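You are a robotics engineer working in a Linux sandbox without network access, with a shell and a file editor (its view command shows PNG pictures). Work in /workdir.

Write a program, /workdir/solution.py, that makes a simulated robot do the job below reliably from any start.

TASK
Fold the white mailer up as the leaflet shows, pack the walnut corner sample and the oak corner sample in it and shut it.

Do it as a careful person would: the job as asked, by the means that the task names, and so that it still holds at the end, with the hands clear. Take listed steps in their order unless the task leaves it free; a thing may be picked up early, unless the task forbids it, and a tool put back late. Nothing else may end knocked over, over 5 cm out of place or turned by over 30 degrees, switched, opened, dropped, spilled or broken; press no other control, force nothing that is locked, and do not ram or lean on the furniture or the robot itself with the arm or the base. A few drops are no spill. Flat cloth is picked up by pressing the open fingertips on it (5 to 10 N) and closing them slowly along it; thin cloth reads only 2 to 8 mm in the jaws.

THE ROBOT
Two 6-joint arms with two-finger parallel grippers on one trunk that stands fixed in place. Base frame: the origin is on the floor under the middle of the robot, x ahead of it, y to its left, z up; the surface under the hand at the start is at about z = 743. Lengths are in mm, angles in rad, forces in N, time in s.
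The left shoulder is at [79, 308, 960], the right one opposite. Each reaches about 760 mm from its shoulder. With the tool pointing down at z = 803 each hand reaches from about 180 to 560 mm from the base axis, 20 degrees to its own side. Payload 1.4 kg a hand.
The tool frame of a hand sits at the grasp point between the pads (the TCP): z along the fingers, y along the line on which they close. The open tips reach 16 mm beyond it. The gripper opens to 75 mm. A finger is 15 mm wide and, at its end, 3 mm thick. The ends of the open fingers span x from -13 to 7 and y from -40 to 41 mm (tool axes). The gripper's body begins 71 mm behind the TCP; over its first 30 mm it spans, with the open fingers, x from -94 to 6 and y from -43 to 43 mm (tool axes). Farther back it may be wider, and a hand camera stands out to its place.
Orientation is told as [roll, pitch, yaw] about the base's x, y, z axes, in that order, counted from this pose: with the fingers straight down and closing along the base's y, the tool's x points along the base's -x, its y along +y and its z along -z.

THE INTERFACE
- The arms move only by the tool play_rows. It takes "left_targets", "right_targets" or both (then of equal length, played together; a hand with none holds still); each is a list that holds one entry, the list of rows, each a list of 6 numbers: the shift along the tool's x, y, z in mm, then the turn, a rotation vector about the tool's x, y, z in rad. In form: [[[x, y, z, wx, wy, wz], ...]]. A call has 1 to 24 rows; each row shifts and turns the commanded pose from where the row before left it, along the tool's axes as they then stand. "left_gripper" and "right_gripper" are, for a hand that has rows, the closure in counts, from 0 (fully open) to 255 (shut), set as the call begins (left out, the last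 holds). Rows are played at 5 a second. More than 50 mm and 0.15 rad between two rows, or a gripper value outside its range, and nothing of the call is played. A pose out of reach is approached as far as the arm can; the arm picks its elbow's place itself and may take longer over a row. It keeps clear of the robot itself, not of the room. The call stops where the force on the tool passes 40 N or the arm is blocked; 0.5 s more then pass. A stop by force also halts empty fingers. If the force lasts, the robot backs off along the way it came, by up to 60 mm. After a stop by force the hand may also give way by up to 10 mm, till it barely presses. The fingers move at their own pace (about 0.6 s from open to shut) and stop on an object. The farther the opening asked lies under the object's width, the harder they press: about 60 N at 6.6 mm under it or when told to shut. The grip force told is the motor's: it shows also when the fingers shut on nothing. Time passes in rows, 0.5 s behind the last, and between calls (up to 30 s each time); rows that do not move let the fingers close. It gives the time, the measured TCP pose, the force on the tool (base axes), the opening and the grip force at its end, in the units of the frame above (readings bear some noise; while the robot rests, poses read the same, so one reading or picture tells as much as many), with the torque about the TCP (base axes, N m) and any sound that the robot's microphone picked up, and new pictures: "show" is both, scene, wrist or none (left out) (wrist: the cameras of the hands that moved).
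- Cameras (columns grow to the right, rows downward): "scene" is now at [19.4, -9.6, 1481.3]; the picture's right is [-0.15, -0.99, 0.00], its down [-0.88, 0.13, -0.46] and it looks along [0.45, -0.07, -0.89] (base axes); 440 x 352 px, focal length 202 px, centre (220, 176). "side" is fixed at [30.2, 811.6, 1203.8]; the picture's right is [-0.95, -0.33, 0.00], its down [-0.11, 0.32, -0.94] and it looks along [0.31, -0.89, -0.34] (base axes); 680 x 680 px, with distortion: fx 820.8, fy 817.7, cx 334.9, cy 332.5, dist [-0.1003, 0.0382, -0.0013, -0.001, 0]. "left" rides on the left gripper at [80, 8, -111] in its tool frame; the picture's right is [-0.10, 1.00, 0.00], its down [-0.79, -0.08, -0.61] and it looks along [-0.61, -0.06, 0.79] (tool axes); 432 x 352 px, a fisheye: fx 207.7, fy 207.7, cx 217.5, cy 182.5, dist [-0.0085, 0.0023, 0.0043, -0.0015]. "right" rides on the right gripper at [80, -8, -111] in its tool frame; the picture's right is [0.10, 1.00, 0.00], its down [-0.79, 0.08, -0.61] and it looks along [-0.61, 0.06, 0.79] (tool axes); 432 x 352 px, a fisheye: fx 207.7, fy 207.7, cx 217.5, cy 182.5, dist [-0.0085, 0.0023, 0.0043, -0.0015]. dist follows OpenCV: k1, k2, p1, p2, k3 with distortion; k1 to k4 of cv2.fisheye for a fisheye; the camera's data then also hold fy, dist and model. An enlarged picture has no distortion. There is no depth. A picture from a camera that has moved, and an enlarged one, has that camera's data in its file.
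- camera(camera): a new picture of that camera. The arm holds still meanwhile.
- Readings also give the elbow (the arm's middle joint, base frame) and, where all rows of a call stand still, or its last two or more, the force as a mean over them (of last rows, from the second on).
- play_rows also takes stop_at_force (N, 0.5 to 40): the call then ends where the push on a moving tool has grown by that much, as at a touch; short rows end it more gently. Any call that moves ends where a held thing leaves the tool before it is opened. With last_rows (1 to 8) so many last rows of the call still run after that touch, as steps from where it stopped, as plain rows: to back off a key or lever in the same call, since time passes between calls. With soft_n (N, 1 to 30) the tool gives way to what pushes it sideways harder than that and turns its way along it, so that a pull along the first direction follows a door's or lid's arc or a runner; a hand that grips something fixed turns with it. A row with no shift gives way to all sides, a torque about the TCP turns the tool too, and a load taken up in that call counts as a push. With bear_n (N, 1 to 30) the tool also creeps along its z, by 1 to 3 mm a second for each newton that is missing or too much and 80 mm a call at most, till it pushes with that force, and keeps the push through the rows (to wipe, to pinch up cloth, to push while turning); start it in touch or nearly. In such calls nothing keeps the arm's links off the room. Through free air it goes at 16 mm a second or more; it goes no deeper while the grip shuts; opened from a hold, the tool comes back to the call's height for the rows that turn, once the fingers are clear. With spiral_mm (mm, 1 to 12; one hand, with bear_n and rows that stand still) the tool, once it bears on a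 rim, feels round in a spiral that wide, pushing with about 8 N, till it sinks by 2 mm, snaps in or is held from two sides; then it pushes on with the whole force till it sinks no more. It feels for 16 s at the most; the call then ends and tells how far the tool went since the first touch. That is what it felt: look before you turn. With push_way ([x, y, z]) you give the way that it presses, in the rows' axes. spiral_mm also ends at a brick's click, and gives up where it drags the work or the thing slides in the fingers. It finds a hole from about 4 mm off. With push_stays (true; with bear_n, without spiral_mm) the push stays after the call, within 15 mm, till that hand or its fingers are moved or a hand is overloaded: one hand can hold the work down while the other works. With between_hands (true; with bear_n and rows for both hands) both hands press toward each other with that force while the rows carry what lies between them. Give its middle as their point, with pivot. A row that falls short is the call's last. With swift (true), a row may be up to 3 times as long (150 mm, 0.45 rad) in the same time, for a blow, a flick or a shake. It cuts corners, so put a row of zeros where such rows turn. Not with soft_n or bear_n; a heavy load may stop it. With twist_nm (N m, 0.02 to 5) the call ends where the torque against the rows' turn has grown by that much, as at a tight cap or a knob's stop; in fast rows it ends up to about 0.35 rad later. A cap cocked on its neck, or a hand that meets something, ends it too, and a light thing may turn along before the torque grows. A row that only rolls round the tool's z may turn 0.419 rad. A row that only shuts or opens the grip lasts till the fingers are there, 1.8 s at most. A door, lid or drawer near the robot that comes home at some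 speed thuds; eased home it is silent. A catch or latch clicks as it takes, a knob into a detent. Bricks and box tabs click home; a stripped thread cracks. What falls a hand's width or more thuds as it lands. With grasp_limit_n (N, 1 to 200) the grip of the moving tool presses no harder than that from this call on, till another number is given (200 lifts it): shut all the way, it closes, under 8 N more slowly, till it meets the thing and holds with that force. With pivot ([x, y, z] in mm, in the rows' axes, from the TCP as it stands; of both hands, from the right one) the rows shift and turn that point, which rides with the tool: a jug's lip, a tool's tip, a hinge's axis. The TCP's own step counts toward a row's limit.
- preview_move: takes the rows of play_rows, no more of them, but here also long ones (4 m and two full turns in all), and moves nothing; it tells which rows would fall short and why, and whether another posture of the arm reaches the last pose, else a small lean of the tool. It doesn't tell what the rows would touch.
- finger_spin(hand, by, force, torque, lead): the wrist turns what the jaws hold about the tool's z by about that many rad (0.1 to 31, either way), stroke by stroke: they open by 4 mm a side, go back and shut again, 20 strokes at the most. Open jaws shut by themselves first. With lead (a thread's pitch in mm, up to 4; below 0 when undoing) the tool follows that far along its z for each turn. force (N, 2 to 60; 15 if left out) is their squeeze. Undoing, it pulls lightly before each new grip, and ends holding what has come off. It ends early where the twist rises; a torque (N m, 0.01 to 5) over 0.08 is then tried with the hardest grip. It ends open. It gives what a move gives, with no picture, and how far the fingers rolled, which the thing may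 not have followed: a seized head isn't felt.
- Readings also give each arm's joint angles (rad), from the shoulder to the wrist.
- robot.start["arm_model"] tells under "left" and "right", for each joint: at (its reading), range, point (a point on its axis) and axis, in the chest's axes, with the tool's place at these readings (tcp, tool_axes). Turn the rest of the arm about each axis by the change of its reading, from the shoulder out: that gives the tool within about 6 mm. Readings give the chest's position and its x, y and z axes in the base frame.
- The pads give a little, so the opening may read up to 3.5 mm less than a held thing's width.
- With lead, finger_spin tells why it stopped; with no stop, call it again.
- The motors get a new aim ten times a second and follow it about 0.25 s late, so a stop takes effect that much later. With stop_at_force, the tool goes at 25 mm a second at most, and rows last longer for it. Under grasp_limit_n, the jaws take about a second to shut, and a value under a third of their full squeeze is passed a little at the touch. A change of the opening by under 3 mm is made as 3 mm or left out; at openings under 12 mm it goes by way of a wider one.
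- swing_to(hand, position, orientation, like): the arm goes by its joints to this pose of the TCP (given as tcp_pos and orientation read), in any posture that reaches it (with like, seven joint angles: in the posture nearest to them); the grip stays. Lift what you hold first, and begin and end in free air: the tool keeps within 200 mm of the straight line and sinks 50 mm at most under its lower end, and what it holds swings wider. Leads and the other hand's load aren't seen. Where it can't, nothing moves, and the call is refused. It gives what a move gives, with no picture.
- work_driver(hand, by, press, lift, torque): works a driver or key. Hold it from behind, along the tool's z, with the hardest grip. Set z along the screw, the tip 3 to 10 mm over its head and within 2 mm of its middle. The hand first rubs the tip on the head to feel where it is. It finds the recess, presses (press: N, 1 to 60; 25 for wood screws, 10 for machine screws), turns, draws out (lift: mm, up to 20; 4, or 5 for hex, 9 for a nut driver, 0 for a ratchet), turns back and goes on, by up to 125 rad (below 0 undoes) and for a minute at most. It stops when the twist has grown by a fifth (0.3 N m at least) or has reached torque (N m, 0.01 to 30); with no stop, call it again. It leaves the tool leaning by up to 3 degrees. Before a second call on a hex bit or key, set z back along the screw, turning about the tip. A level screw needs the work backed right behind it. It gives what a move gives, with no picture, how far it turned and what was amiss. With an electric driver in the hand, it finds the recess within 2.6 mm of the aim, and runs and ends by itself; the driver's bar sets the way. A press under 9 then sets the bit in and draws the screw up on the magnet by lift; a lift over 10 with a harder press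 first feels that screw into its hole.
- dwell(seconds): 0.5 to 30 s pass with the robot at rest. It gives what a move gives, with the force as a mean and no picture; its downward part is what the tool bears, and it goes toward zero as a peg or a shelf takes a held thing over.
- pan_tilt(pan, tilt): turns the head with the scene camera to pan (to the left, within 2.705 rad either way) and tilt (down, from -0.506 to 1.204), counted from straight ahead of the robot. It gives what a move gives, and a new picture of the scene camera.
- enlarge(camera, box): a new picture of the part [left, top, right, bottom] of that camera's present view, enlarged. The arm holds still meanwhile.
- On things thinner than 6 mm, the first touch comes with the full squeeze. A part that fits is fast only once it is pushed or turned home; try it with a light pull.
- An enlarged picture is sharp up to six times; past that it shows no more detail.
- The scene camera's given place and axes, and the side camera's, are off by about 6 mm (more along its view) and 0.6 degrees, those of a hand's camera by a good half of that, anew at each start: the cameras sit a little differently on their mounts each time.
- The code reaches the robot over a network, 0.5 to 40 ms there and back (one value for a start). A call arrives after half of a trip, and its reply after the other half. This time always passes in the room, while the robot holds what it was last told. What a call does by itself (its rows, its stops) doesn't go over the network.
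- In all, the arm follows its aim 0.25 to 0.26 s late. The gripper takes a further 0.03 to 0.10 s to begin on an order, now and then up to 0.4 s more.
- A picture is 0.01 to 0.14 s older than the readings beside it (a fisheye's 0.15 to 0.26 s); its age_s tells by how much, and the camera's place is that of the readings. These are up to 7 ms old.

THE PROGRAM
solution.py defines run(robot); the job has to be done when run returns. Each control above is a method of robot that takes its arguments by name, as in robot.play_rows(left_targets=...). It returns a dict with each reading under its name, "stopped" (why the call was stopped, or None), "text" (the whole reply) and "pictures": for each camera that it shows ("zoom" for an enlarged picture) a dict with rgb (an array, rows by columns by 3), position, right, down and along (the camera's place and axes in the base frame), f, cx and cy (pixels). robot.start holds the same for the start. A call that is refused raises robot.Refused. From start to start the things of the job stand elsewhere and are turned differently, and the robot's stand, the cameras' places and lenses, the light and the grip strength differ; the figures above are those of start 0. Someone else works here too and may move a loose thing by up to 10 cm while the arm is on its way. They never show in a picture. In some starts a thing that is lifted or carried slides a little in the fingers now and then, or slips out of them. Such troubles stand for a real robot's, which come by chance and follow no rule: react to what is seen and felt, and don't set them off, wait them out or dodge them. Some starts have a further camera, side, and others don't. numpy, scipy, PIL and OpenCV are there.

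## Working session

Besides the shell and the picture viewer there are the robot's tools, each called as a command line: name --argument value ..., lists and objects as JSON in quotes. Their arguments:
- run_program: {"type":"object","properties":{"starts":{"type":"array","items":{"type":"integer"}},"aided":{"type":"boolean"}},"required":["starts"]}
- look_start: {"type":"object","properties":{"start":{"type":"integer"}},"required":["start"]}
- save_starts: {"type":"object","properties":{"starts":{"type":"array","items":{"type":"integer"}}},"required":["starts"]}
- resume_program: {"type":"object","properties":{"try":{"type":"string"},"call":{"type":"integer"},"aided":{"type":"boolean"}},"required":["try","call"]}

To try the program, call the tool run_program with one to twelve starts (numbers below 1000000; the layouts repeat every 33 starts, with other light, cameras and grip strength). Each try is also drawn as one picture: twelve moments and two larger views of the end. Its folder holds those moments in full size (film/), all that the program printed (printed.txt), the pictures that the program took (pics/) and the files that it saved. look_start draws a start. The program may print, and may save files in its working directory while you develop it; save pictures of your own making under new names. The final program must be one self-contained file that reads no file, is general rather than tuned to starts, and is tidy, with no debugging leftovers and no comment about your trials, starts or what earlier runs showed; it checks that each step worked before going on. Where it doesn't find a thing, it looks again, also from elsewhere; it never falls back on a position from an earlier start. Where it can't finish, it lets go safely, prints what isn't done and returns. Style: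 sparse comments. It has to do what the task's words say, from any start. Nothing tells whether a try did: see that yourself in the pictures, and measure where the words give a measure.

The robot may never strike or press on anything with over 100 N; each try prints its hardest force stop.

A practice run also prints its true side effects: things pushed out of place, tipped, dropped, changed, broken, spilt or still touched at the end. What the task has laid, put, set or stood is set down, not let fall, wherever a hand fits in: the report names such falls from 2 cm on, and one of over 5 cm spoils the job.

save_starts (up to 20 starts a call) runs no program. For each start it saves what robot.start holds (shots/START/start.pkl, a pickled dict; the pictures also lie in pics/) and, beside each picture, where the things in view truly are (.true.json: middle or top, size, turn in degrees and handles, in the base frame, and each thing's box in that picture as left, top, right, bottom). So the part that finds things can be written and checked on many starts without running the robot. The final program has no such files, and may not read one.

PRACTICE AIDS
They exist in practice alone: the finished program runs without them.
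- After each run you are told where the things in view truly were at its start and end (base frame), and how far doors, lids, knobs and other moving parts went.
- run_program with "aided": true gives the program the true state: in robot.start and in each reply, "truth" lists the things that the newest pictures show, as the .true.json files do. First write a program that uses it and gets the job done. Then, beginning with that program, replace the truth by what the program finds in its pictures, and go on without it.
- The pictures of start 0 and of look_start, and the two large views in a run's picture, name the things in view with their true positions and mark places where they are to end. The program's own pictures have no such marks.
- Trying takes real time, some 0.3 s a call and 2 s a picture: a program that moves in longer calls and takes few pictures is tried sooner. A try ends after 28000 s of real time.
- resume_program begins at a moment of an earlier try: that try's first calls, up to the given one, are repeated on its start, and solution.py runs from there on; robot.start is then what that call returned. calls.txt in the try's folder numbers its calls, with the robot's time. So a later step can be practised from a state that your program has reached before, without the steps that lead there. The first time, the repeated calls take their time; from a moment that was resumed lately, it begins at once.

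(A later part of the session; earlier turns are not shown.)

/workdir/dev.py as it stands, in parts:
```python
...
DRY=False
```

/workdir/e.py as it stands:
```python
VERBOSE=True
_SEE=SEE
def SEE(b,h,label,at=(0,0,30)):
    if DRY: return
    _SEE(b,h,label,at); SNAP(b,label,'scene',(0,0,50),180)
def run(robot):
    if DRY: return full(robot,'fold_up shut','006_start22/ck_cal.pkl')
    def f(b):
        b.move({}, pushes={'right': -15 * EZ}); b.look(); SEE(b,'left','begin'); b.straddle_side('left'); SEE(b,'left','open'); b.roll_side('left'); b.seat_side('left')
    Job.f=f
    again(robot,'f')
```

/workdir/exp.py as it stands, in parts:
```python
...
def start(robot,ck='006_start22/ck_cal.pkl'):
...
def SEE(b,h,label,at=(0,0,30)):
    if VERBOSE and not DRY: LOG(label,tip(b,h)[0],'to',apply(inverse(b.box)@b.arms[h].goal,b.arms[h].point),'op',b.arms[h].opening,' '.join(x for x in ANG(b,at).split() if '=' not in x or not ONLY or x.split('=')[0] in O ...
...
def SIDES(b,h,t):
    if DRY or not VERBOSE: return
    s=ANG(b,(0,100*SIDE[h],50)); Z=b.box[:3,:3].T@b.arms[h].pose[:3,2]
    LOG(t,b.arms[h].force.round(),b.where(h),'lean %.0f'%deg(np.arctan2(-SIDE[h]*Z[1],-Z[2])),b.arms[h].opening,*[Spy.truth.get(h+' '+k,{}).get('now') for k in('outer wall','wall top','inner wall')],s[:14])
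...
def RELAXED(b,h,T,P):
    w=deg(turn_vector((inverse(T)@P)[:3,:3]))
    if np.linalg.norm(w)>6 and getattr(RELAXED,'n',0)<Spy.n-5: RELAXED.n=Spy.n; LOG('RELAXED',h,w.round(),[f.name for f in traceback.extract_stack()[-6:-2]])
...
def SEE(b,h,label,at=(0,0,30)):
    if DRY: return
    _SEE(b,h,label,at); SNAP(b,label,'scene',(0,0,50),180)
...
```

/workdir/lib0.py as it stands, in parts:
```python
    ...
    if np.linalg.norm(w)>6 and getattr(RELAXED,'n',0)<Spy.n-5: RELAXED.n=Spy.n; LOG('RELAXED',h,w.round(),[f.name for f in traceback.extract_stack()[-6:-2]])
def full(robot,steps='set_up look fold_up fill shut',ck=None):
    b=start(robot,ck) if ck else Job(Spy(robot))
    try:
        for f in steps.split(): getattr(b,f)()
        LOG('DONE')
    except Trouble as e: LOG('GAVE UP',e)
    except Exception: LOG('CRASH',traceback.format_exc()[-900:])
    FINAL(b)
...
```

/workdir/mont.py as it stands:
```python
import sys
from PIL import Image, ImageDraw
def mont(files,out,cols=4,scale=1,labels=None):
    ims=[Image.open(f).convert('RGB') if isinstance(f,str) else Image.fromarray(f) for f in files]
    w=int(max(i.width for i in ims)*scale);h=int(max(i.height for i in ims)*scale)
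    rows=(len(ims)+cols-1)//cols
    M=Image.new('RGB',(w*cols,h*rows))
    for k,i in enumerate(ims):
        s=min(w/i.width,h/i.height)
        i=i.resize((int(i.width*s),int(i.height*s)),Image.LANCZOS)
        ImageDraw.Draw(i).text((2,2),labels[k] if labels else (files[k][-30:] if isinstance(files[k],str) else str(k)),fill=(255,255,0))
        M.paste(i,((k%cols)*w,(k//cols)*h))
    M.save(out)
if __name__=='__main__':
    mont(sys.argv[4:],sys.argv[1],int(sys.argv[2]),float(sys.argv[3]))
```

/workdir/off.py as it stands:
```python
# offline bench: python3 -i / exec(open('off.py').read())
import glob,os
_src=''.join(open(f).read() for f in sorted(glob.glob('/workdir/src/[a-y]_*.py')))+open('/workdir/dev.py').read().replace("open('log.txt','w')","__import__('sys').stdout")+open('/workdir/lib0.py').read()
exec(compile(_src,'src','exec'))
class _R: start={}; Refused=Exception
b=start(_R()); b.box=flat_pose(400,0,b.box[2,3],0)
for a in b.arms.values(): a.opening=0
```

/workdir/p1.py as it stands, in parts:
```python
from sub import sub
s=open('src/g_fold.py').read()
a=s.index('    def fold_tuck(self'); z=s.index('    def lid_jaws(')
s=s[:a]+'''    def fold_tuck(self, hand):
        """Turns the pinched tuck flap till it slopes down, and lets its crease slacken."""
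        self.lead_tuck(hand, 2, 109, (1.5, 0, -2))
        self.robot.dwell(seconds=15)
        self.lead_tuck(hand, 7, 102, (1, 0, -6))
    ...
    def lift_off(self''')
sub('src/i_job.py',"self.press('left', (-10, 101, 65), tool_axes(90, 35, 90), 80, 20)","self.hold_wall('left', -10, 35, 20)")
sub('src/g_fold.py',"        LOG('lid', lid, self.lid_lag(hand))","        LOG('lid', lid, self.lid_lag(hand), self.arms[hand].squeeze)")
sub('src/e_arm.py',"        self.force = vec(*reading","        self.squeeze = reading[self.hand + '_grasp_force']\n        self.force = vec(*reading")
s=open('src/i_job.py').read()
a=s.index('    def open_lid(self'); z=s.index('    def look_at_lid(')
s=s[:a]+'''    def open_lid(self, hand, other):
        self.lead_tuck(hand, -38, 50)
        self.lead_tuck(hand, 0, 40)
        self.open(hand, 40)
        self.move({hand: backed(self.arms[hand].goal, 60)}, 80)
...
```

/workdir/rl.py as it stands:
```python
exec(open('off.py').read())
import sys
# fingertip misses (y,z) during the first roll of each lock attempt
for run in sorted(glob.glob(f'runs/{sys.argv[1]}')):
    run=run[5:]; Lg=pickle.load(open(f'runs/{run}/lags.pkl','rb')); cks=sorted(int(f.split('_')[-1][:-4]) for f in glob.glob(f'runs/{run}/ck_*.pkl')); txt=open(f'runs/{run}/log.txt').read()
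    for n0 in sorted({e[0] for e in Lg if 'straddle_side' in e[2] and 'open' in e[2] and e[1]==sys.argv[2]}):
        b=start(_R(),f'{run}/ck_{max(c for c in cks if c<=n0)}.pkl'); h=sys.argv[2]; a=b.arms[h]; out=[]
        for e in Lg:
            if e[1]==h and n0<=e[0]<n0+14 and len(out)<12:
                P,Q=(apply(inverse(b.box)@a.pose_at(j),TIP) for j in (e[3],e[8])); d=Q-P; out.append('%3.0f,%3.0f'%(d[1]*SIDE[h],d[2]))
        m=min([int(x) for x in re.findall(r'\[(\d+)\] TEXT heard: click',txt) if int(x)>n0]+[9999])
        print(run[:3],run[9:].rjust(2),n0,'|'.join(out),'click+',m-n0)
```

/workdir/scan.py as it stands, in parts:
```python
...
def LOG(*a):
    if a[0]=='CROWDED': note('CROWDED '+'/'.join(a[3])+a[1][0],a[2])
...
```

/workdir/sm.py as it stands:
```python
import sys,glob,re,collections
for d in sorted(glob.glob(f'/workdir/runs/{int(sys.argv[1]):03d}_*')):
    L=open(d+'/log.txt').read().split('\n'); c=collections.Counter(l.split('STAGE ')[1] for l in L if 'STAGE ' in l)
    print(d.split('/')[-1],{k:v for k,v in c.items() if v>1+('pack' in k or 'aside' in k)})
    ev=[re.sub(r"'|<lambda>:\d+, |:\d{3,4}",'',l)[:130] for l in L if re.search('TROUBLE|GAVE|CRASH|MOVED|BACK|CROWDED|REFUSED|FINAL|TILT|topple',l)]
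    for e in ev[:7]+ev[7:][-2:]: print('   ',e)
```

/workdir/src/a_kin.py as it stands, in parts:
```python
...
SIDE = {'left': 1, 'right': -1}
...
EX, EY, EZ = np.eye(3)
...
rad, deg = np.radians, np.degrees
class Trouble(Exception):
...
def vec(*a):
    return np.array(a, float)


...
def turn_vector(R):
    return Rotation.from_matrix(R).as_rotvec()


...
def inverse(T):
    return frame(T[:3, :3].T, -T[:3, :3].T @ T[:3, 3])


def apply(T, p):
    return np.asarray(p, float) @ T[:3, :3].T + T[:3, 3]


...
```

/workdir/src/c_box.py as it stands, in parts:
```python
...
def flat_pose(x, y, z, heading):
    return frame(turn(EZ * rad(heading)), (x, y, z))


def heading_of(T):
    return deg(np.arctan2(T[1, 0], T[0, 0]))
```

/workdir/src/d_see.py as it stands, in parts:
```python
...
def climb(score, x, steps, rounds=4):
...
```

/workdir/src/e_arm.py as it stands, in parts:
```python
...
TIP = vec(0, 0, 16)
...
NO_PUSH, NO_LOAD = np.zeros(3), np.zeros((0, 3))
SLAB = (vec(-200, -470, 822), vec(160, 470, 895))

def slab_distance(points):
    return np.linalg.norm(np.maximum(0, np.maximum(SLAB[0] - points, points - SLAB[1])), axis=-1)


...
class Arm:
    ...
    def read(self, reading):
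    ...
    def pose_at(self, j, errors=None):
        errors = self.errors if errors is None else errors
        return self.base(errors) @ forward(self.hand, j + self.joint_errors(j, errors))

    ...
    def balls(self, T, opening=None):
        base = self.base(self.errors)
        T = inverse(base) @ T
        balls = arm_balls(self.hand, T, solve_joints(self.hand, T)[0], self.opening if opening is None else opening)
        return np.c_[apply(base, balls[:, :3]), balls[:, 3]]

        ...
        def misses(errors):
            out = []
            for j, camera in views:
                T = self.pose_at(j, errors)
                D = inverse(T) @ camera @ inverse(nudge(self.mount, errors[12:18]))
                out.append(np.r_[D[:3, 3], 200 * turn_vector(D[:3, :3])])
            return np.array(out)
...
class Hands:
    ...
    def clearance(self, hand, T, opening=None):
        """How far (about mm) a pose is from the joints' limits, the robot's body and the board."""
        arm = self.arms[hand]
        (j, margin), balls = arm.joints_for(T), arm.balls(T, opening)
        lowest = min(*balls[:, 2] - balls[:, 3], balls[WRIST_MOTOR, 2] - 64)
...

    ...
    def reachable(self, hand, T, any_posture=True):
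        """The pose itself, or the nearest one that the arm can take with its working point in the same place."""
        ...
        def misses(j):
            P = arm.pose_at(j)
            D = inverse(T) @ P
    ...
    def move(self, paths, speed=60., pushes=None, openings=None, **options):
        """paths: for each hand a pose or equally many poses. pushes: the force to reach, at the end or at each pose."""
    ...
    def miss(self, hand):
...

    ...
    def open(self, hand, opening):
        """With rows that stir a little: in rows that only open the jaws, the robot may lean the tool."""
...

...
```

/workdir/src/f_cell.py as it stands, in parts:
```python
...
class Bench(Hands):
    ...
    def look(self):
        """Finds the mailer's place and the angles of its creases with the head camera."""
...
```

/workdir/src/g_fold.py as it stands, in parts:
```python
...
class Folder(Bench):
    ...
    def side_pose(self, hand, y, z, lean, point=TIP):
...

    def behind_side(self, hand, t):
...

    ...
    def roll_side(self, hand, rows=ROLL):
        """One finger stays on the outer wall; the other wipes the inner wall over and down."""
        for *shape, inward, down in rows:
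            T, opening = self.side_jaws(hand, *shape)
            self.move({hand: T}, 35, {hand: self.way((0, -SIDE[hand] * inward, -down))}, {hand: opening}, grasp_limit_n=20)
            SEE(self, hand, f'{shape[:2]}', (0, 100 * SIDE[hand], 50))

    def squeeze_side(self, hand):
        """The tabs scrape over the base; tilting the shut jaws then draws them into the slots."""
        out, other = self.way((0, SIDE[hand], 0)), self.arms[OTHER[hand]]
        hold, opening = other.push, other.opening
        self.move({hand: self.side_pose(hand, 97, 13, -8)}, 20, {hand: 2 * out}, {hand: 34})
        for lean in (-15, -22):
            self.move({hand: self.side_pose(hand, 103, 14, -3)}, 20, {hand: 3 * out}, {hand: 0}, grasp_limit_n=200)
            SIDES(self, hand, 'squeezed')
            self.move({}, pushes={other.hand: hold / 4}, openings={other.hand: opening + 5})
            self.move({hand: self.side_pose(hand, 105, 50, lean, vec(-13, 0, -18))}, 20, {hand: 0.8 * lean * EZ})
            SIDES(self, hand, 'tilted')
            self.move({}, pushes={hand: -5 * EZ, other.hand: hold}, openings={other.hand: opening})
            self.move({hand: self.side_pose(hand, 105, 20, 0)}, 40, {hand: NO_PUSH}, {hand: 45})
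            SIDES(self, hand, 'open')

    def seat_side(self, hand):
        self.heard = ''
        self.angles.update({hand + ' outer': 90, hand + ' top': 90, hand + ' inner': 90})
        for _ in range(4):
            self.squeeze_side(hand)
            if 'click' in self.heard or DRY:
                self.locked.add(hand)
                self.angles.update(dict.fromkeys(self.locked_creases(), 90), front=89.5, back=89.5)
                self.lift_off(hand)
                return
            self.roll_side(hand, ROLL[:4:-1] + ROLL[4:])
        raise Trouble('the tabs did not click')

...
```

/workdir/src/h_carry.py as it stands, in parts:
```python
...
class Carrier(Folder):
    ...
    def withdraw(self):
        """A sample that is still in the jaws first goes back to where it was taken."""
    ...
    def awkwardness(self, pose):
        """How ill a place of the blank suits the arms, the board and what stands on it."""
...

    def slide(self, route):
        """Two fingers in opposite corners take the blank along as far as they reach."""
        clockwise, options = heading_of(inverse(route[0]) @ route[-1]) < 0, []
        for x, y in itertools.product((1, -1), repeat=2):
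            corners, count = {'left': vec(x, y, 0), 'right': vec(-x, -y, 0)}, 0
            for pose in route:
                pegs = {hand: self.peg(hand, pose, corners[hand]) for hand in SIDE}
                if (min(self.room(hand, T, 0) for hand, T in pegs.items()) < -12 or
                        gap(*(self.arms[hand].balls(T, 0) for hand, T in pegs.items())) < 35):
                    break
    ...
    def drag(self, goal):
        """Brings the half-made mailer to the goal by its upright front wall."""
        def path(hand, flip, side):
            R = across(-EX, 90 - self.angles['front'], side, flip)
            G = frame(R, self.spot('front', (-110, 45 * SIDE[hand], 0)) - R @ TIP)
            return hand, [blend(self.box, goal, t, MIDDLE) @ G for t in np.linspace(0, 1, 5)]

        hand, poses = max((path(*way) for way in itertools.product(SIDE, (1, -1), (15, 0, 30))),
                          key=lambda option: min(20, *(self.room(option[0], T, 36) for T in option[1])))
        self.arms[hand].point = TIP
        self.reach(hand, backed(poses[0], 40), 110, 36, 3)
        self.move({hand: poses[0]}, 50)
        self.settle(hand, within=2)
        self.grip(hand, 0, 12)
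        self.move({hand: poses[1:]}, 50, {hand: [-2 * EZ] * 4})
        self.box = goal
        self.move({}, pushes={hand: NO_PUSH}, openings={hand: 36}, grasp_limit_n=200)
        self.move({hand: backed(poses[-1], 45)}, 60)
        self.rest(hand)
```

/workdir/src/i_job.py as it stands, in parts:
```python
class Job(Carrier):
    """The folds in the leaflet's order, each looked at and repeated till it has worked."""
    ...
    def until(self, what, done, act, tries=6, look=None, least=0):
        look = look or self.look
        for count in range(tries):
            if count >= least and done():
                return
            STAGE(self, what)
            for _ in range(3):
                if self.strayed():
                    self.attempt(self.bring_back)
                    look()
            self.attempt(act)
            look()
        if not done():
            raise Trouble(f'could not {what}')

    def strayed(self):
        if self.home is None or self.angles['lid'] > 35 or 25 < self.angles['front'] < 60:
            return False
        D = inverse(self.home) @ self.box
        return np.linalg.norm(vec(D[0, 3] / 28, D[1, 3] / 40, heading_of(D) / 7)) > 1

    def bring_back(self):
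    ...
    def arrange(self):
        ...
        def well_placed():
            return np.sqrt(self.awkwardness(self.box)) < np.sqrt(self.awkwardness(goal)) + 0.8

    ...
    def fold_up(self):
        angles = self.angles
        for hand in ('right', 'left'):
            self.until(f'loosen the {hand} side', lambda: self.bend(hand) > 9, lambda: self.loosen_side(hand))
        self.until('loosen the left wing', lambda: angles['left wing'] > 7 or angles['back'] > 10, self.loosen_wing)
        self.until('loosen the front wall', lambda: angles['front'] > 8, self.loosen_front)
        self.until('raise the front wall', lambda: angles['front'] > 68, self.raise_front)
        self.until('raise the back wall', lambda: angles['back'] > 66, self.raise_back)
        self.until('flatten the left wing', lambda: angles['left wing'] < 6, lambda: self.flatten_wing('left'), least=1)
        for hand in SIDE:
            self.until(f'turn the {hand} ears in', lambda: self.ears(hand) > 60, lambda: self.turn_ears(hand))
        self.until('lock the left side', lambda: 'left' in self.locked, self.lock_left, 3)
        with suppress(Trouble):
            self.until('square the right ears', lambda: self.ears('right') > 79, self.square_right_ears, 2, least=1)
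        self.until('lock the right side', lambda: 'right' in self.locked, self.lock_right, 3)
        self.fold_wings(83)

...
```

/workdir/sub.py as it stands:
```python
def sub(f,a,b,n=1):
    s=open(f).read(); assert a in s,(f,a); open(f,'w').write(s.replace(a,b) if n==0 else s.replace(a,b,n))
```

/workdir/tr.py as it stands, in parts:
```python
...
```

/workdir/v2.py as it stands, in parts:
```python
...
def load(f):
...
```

```bash
cd /workdir && for r in 137_start19; do grep -v SNAP runs/$r/log.txt | sed -E 's/ R(inner|outer|top|wing)=[0-9-]+//g; s/ (lid|Lwing)=[0-9-]+//g; s/ +/ /g' | cut -c1-190; done
```

```text
[0] FROM /workdir/runs/136_start19 440
[442] look (-0,-0,0) q90 !Lfe=89 !Rfe=113 !Rbe=104 !Lbe=89
[443] begin [-22.8 112.6 54. ] to [-19. 112.8 54. ] op 0.0 (397,77,4) t1 back=82 front=87 Lbe=89 Lfe=89 Linner=16 Louter=87 Ltop=1 Rbe=104 Rfe=113
[447] open [-21.1 120.5 55.6] to [-18. 119.1 59.3] op 46.5 (397,77,4) t2 back=83 front=88 Lbe=88 Lfe=89 Linner=16 Louter=82 Ltop=1 Rbe=107 Rfe=117
[450] [3, 18] [-23.8 107.9 55.2] to [-18. 107.1 59.3] op 46.5 (397,77,4) t0 back=83 front=89 Lbe=90 Lfe=90 Linner=19 Louter=90 Ltop=6 Rbe=108 Rfe=117
[453] [20, 25] [-23.1 105.2 55.4] to [-18. 104.1 56. ] op 46.5 (397,76,4) t0 back=83 front=89 Lbe=91 Lfe=90 Linner=27 Louter=90 Ltop=14 Rbe=109 Rfe=118
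[456] [45, 28] [-23.1 103.2 48.3] to [-18. 101.5 50.8] op 46.8 (398,75,4) t0 back=84 front=89 Lbe=91 Lfe=90 Linner=29 Louter=90 Ltop=44 Rbe=109 Rfe=118
[459] [75, 28] [-23.1 101.6 39.9] to [-18. 100.7 44.6] op 43.5 (398,75,4) t0 back=84 front=89 Lbe=90 Lfe=90 Linner=30 Louter=90 Ltop=81 Rbe=109 Rfe=118
[462] [100, 28] [-23.4 101.4 37.6] to [-18. 101.2 40. ] op 39.6 (398,75,4) t0 back=85 front=90 Lbe=90 Lfe=90 Linner=28 Louter=90 Ltop=90 Rbe=110 Rfe=118
[464] STOPPED stopped in row 6 (left hand): the held thing left the tool; the comman [-0.3, 1.1, 0.6] [-2.5, -0.2, 1.7]
[466] [100, 36] [-23.7 98.6 37.7] to [-18. 98.2 36.8] op 31.8 (398,75,4) t0 back=86 front=90 Lbe=90 Lfe=90 Linner=35 Louter=90 Ltop=98 Rbe=111 Rfe=118
[468] STOPPED stopped in row 8 (left hand): the held thing left the tool; the comman [0.5, -0.3, 0.7] [-1.3, -1.3, 2.6]
[470] [100, 42] [-23.8 94.4 31.6] to [-18. 95.2 31.9] op 31.2 (398,75,4) t0 back=87 front=91 Lbe=90 Lfe=90 Linner=43 Louter=90 Ltop=99 Rbe=112 Rfe=119
[472] STOPPED stopped in row 1 (left hand): the held thing left the tool; the comman [0.5, -0.1, 0.3] [-1.9, -0.9, 2.9]
[474] [100, 48] [-24.8 92.6 19.6] to [-18. 94.4 25.5] op 31.2 (398,75,4) t0 back=87 front=91 Lbe=90 Lfe=90 Linner=53 Louter=90 Ltop=99 Rbe=112 Rfe=119
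[477] [92, 58] [-24.7 91.7 11.3] to [-18. 92.5 17.2] op 35.1 (398,75,4) t0 back=88 front=91 Lbe=90 Lfe=90 Linner=54 Louter=90 Ltop=98 Rbe=112 Rfe=119
[481] squeezed [ 4. -5. -2.] [-23. 104.4 11.4] lean -2 8.7 90.3 70.0 110.1 (398,75,4) t0 
[483] TEXT heard: click, click
[484] tilted [-10. 16. 15.] [-26. 104.2 8.9] lean -9 13.8 90.5 80.9 99.5 (398,73,4) t1 
[487] open [ 5. -2. -2.] [-20.1 104.9 19.7] lean 0 45.3 89.6 82.0 97.3 (399,73,3) t0 
[489] squeezed [-6. 4. 8.] [-21.2 102.6 17.9] lean -2 8.7 90.4 84.5 95.9 (399,73,3) t0 
[492] tilted [-5. 13. 25.] [-23. 103.9 14.5] lean -15 17.7 90.4 94.0 86.4 (399,73,3) t0 
[495] open [ 5. -4. -3.] [-20.3 103.5 18.9] lean 1 45.0 89.6 92.9 86.4 (399,73,3) t0 
[497] DONE
[497] FINAL back wall=88.1@32 right lid wing=0.0@129.7@128 left lid wing=-0.6@129 wal@8 oak@8
```

```bash
cd /workdir && python3 - <<'E'
from sub import sub
sub('src/g_fold.py','''        for lean in (-15, -22):
''','''        for count, lean in enumerate((-15, -22, -22)):
            clicked = 'click' in self.heard or DRY
            if count == 2 and not clicked:
                return False
''')
sub('src/g_fold.py','''            SIDES(self, hand, 'open')
''','''            SIDES(self, hand, 'open')
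            if clicked:
                return True
''')
sub('src/g_fold.py','''tilting the shut jaws then draws them into the slots."""''','''tilting the shut jaws clicks them into the slots, and once more seats them."""''')
sub('src/g_fold.py','''            self.squeeze_side(hand)
            if 'click' in self.heard or DRY:
''','''            if self.squeeze_side(hand):
''')
sub('src/g_fold.py','''            SEE(self, hand, f'{shape[:2]}', (0, 100 * SIDE[hand], 50))
''','''            SEE(self, hand, f'{shape[:2]}', (0, 100 * SIDE[hand], 50))
            if self.miss(hand) > 23:
                raise Trouble('the fingers slid off the side')
''')
E
python3 tr.py 134_23 691 707 | cut -c1-100;  python3 tr.py 134_27 625 631 r | cut -c1-100; python3 mont.py m.png 2 1.3 runs/134_start27/pics/000_scene.png $(ls runs/134_start27/pics/*_scene.png | tail -1); ls runs/134_start27/film | head -20
```

```text
box [408. -21.] 3
691 l reach/travel aim -67 55 93 | is -67 54 89 | F -6 6 -0 | op 17
692 l reach/travel/open aim -67 55 93 | is -67 54 90 | F -4 5 0 | op 36
694 l reach/travel aim -67 55 82 | is -66 53 81 | F 1 1 2 | op 36
695 l drag/reach/settle aim -67 55 82 | is -65 51 80 | F 1 0 3 | op 36
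696 l drag/reach/settle aim -67 55 82 | is -60 56 80 | F 1 -0 -1 | op 36
697 l drag/reach/settle aim -67 55 82 | is -63 55 80 | F -2 2 -2 | op 36
698 l drag/reach/settle aim -67 55 82 | is -63 53 82 | F -3 4 -2 | op 36
699 l drag/reach/settle aim -67 55 82 | is -65 54 81 | F 3 -3 1 | op 36
700 l bring_back/drag aim -67 45 43 | is -61 44 43 | F 1 0 3 | op 36
701 l bring_back/drag/settle aim -67 45 43 | is -60 43 43 | F 1 1 2 | op 36
702 l bring_back/drag/settle aim -67 45 43 | is -62 41 45 | F 4 -4 -2 | op 36
703 l bring_back/drag/settle aim -67 45 43 | is -63 42 43 | F 2 -2 1 | op 36
704 l bring_back/drag/settle aim -67 45 43 | is -63 41 44 | F 1 -1 2 | op 36
705 l bring_back/drag/settle aim -67 45 43 | is -63 41 44 | F 2 -2 0 | op 36
706 l bring_back/drag/grip aim -67 45 43 | is -65 42 43 | F 1 -2 3 | op 3
707 l bring_back/drag aim -88 49 43 | is -81 45 43 | F 5 -5 1 | op 3
box [359. -92.] -11
626 r reach/travel aim -18 -255 72 | is -16 -258 73 | F -5 4 2 | op 0
627 r reach/travel aim -18 -255 5 | is -22 -257 8 | F 2 -4 -4 | op 0
628 r lift_side/reach/settle aim -18 -255 5 | is -19 -257 7 | F 2 -4 -3 | op 0
629 r lift_side/reach/settle aim -18 -255 5 | is -13 -257 11 | F -4 3 3 | op 0
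630 r lift_side/reach/settle aim -18 -255 5 | is -17 -264 11 | F -6 0 5 | op 0
00_0s.png
01_40s.png
02_89s.png
03_127s.png
04_185s.png
05_262s.png
06_405s.png
07_543s.png
08_676s.png
09_792s.png
10_982s.png
11_1160s.png
```

```bash
cd /workdir && cat > t.py <<'E'
exec(open('off.py').read())
DRY=True; RELAXED=lambda *a:0
b=start(_R(),'134_start27/ck_614.pkl'); tree=cKDTree(b.fixtures); a=b.arms['right']; a.opening=0; a.point=TIP
def rep(T):
    P=b.reachable('right',T); B=a.balls(P,0); d=tree.query(B[:,:3])[0]-B[:,3]
    return f"{b.clearance('right',T,0).round()} relax {deg(turn_vector((inverse(T)@P)[:3,:3])).round()} stand {d.min():.0f}@{d.argmin()}"
for name,box in (('was',b.box),('home',b.home)):
    b.box=box; print(name)
    for y,z,lean in ((255,5,62),(255,5,50),(255,5,40)): print(' ',y,z,lean,rep(b.side_pose('right',y,z,lean)))
    for t in (0,15,30,45,60,90): print('  t',t,rep(b.behind_side('right',t)))
E
python3 t.py
```

```text
was
  255 5 62 [ 97. -28.   0.] relax [ -2. -14.  -9.] stand 102@6
  255 5 50 [118. -42.  27.] relax [ 1. 25.  0.] stand 27@13
  255 5 40 [117. -40.  42.] relax [ 1. 24.  1.] stand 41@13
  t 0 [ 80. -21.   7.] relax [ 4. 16.  0.] stand 29@13
  t 15 [ 67. -14.   6.] relax [ 1. 12. -0.] stand 33@13
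  t 30 [ 44. -10.  -3.] relax [ 5.  9. -1.] stand 34@13
  t 45 [ 28.  -8. -15.] relax [ 7.  8. -1.] stand 36@13
  t 60 [24. -8.  3.] relax [ 4.  7. -1.] stand 38@13
  t 90 [21. -3. 30.] relax [-0.  4.  0.] stand 49@13
home
  255 5 62 [ 94. -25.   2.] relax [ 6. 18.  0.] stand 23@13
  255 5 50 [116. -36.  27.] relax [ 1. 21.  0.] stand 31@13
  255 5 40 [113. -35.  42.] relax [ 1. 21.  0.] stand 46@13
  t 0 [ 79. -17.   7.] relax [ 1. 14.  0.] stand 28@13
  t 15 [ 66. -11.   6.] relax [-0. 10. -0.] stand 35@13
  t 30 [42. -7.  2.] relax [4. 7. 0.] stand 36@13
  t 45 [25. -5. -9.] relax [ 6.  6. -1.] stand 36@13
  t 60 [22. -5. 10.] relax [ 2.  6. -0.] stand 38@13
  t 90 [22. -1. 30.] relax [-0.  3. -0.] stand 57@13
```

```bash
cd /workdir && cat > t.py <<'E'
exec(open('off.py').read())
DRY=True; RELAXED=lambda *a:0
b=start(_R(),'134_start27/ck_614.pkl'); tree=cKDTree(b.fixtures); a=b.arms['right']; a.opening=0; a.point=TIP
Lg=pickle.load(open('runs/134_start27/lags.pkl','rb'))
for e in Lg:
    if e[1]=='right' and e[0] in (606,626,627,628,629,630):
        for j in (e[3],e[8]):
            B=a.balls(a.pose_at(j),0); d=tree.query(B[:,:3])[0]-B[:,3]; s=slab_distance(B[:,:3])-B[:,3]
            print(e[0],j.round(2),'stand %.0f@%d'%(d.min(),d.argmin()),B[d.argmin(),:3].round(),'slab %.0f@%d'%(s.min(),s.argmin()),B[s.argmin(),:3].round(),'m',B[13,:3].round())
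print(b.table)
for y in (-120,-70,-20,30,80,130,180):
    x=climb(lambda x:-b.awkwardness(flat_pose(x[0],y,b.box[2,3],x[1])),(370,0),np.array([(10.,0),(0,2)])); print(y,x,round(b.awkwardness(flat_pose(x[0],y,b.box[2,3],x[1])),1))
E
python3 t.py
```

```text
606 [0.2 0.3 2.5 0.1 0.2 2. ] stand 113@8 [ 357. -249.  848.] slab 121@6 [ 293. -239.  838.] m [ 367. -209.  952.]
606 [0.3 0.3 2.5 0.1 0.2 2. ] stand 111@8 [ 362. -245.  851.] slab 124@10 [ 315. -222.  940.] m [ 368. -206.  956.]
626 [-0.7  0.8  1.8  1.4  0.8 -1. ] stand 47@13 [ 371. -518.  880.] slab 25@12 [ 205. -456.  888.] m [ 371. -518.  880.]
626 [-0.7  0.8  1.8  1.3  0.8 -1. ] stand 50@13 [ 371. -522.  886.] slab 25@12 [ 205. -456.  893.] m [ 371. -522.  886.]
627 [-0.9  0.8  2.3  0.5  1.2 -0.8] stand 102@6 [ 305. -461.  793.] slab 22@12 [ 144. -390.  780.] m [ 255. -531.  821.]
627 [-0.8  0.8  2.   0.9  1.  -1. ] stand 70@13 [ 314. -533.  824.] slab -5@12 [ 167. -431.  809.] m [ 314. -533.  824.]
628 [-0.9  0.8  2.3  0.5  1.2 -0.8] stand 102@6 [ 305. -461.  793.] slab 22@12 [ 144. -390.  780.] m [ 255. -531.  821.]
628 [-0.8  0.8  2.   0.9  1.  -1. ] stand 69@6 [ 343. -453.  794.] slab -2@12 [ 169. -431.  806.] m [ 314. -534.  824.]
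629 [-0.9  0.8  2.3  0.5  1.2 -0.8] stand 102@6 [ 305. -461.  793.] slab 22@12 [ 144. -390.  780.] m [ 255. -531.  821.]
629 [-0.7  1.   1.8  1.2  0.8 -1. ] stand 22@13 [ 367. -526.  819.] slab 24@12 [ 204. -455.  825.] m [ 367. -526.  819.]
630 [-0.9  0.8  2.3  0.5  1.2 -0.8] stand 102@6 [ 305. -461.  793.] slab 22@12 [ 144. -390.  780.] m [ 255. -531.  821.]
630 [-0.6  1.1  1.6  1.4  0.7 -1. ] stand -13@13 [ 408. -507.  815.] slab 56@12 [ 236. -475.  841.] m [ 408. -507.  815.]
752.9989944791693
-120 [348.8  -4. ] 61.2
-70 [350.  -8.] 9.9
-20 [356.2  -8. ] 9.9
30 [345.  -4.] 19.9
80 [347.5  -3.8] 29.9
130 [341.2   2.5] 19.9
180 [346.2   7. ] 59.9
```

```bash
cd /workdir && python3 - <<'E'
from sub import sub
sub('src/e_arm.py','SLAB = (vec(-200, -470, 822), vec(160, 470, 895))','SLAB = (vec(-200, -470, 0), vec(160, 470, 895))')
sub('src/e_arm.py','''    return np.linalg.norm(np.maximum(0, np.maximum(SLAB[0] - points, points - SLAB[1])), axis=-1)
''','''    beyond = np.maximum(SLAB[0] - points, points - SLAB[1])
    return np.linalg.norm(np.maximum(0, beyond), axis=-1) + np.minimum(0, beyond.max(-1))
''')
sub('src/i_job.py','''        return np.linalg.norm(vec(D[0, 3] / 28, D[1, 3] / 40, heading_of(D) / 7)) > 1
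''','''        return np.linalg.norm(vec(D[0, 3] / 28, D[1, 3] / 40, heading_of(D) / 7)) > 1 or self.worse_than(self.home) > 3.5

    def worse_than(self, pose):
        return np.sqrt(self.awkwardness(self.box)) - np.sqrt(self.awkwardness(pose))
''')
sub('src/i_job.py','return np.sqrt(self.awkwardness(self.box)) < np.sqrt(self.awkwardness(goal)) + 0.8','return self.worse_than(goal) < 0.8')
sub('src/h_carry.py','''        self.move({hand: poses[1:]}, 50, {hand: [-2 * EZ] * 4})
''','''        self.move({hand: poses[1:]}, 50, {hand: [-2 * EZ] * 4})
        self.catch_up(hand)
''')
sub('src/h_carry.py','''        for _ in range(3):
            LOG('slid', *[apply(self.arms[h].pose, TIP) - apply(self.arms[h].goal, TIP) for h in SIDE])
            self.move({}, pushes={hand: arm.push + (apply(arm.goal, TIP) - apply(arm.pose, TIP)) * (0.1, 0.1, 0) + EZ / 2
                                  for hand, arm in self.arms.items()})
''','''        self.catch_up(*SIDE)
''')
sub('src/h_carry.py','''    def slide(self, route):
''','''    def catch_up(self, *hands):
        """Pushes on as far as hands that drag the mailer trail their aim."""
        for _ in range(3):
            self.move({}, pushes={hand: arm.push + (apply(arm.goal, TIP) - apply(arm.pose, TIP)) * (0.1, 0.1, 0) + EZ / 2
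                                  for hand, arm in self.arms.items() if hand in hands})

    def slide(self, route):
''')
s=open('src/i_job.py').read().rstrip()+'''


def run(robot):
    job = Job(robot)
    steps = {'finding the mailer and the samples and bringing them within reach': job.set_up, 'folding the mailer up': job.fold_up,
             'packing the samples': job.fill, 'shutting the mailer': job.shut}
    for count, step in enumerate(steps.values()):
        try:
            step()
        except (Trouble, robot.Refused) as trouble:
            job.withdraw()
            print(f'Stopped: {trouble}. Not done:', '; '.join(list(steps)[count:]))
            return
    print('The mailer is folded up and shut, with both samples in it.')


'''
open('src/i_job.py','w').write(s)
sub('src/i_job.py','''        angles = self.angles
        for hand in ('right', 'left'):
''','''        angles = self.angles
        self.look()
        for hand in ('right', 'left'):
''')
sub('lib0.py',"steps='set_up look fold_up fill shut'","steps='set_up fold_up fill shut'")
E
cp e_full.py e.py; ./go.sh; python3 scan.py '[(354,-75,-9),(362,-92,-11),(378,173,13)]' 2>&1 | cut -c1-170 | tail -32; grep -E "^\[(55|6[0-9])\]" runs/134_start19/log.txt | cut -c1-200
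```

```text
CMD slab 21 left ['run:2526', 'full:2506', 'fold_up:2240', 'until:2032', 'attempt:2017', 'lock_left:2196', 'roll_side:1522']
TIGHT ['close_lid:2274', 'pinch_tuck:1620', 'pinch:1440'] left relax [-2. -4.  1.] gap 261 [ 68.  73. 223.]
dry ok
(354, -75, -9) pryl relax 15, loosen_backl fast 12, straighten_wingl relax 9, fold_earr relax 11, roll_sidel fast 12, spread_earsr relax 10, raise_sider relax 18, straddl
(362, -92, -11) pryl relax 20, loosen_backl fast 13, fold_backl fast 12, straighten_wingl relax 11, straighten_wingl fast 14, fold_earr relax 10, roll_sidel fast 12, spre
(378, 173, 13) pryr relax 13, loosen_backl fast 18, push_backl fast 12, fold_backl relax 5, fold_backl fast 13, straighten_wingl relax 16, fold_earl relax 12, raise_sidel
[55] sample [ 483.  -266.9  739.8] -152.5 0.65 0.98
[55] goal [387.5  80. ] 7.0 1.31 6.35
[55] STAGE put the samples aside
[55] shift right [ 483.  -266.9] [ 480. -380.] 47.68
[55] CROWDED right 532.57 ['shift_sample', 'pick', 'reach']
[61] sample [ 482.9 -265.4  739.8] -153.0 0.83 0.99
[64] picked 27.3 [-29.5   7.4   1.3] 1.95
[67] STOPPED stopped in row 6 (right hand): the held thing left the tool; the comma [0.3, -0.8, 0.2] [0.5, 0.2, -0.5]
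[67] TROUBLE a move was cut short ['<lambda>:2073', 'park:1852', 'shift_sample:1828', 'travel:942', 'move:875', '_spy_send:2462', 'send:840']
```

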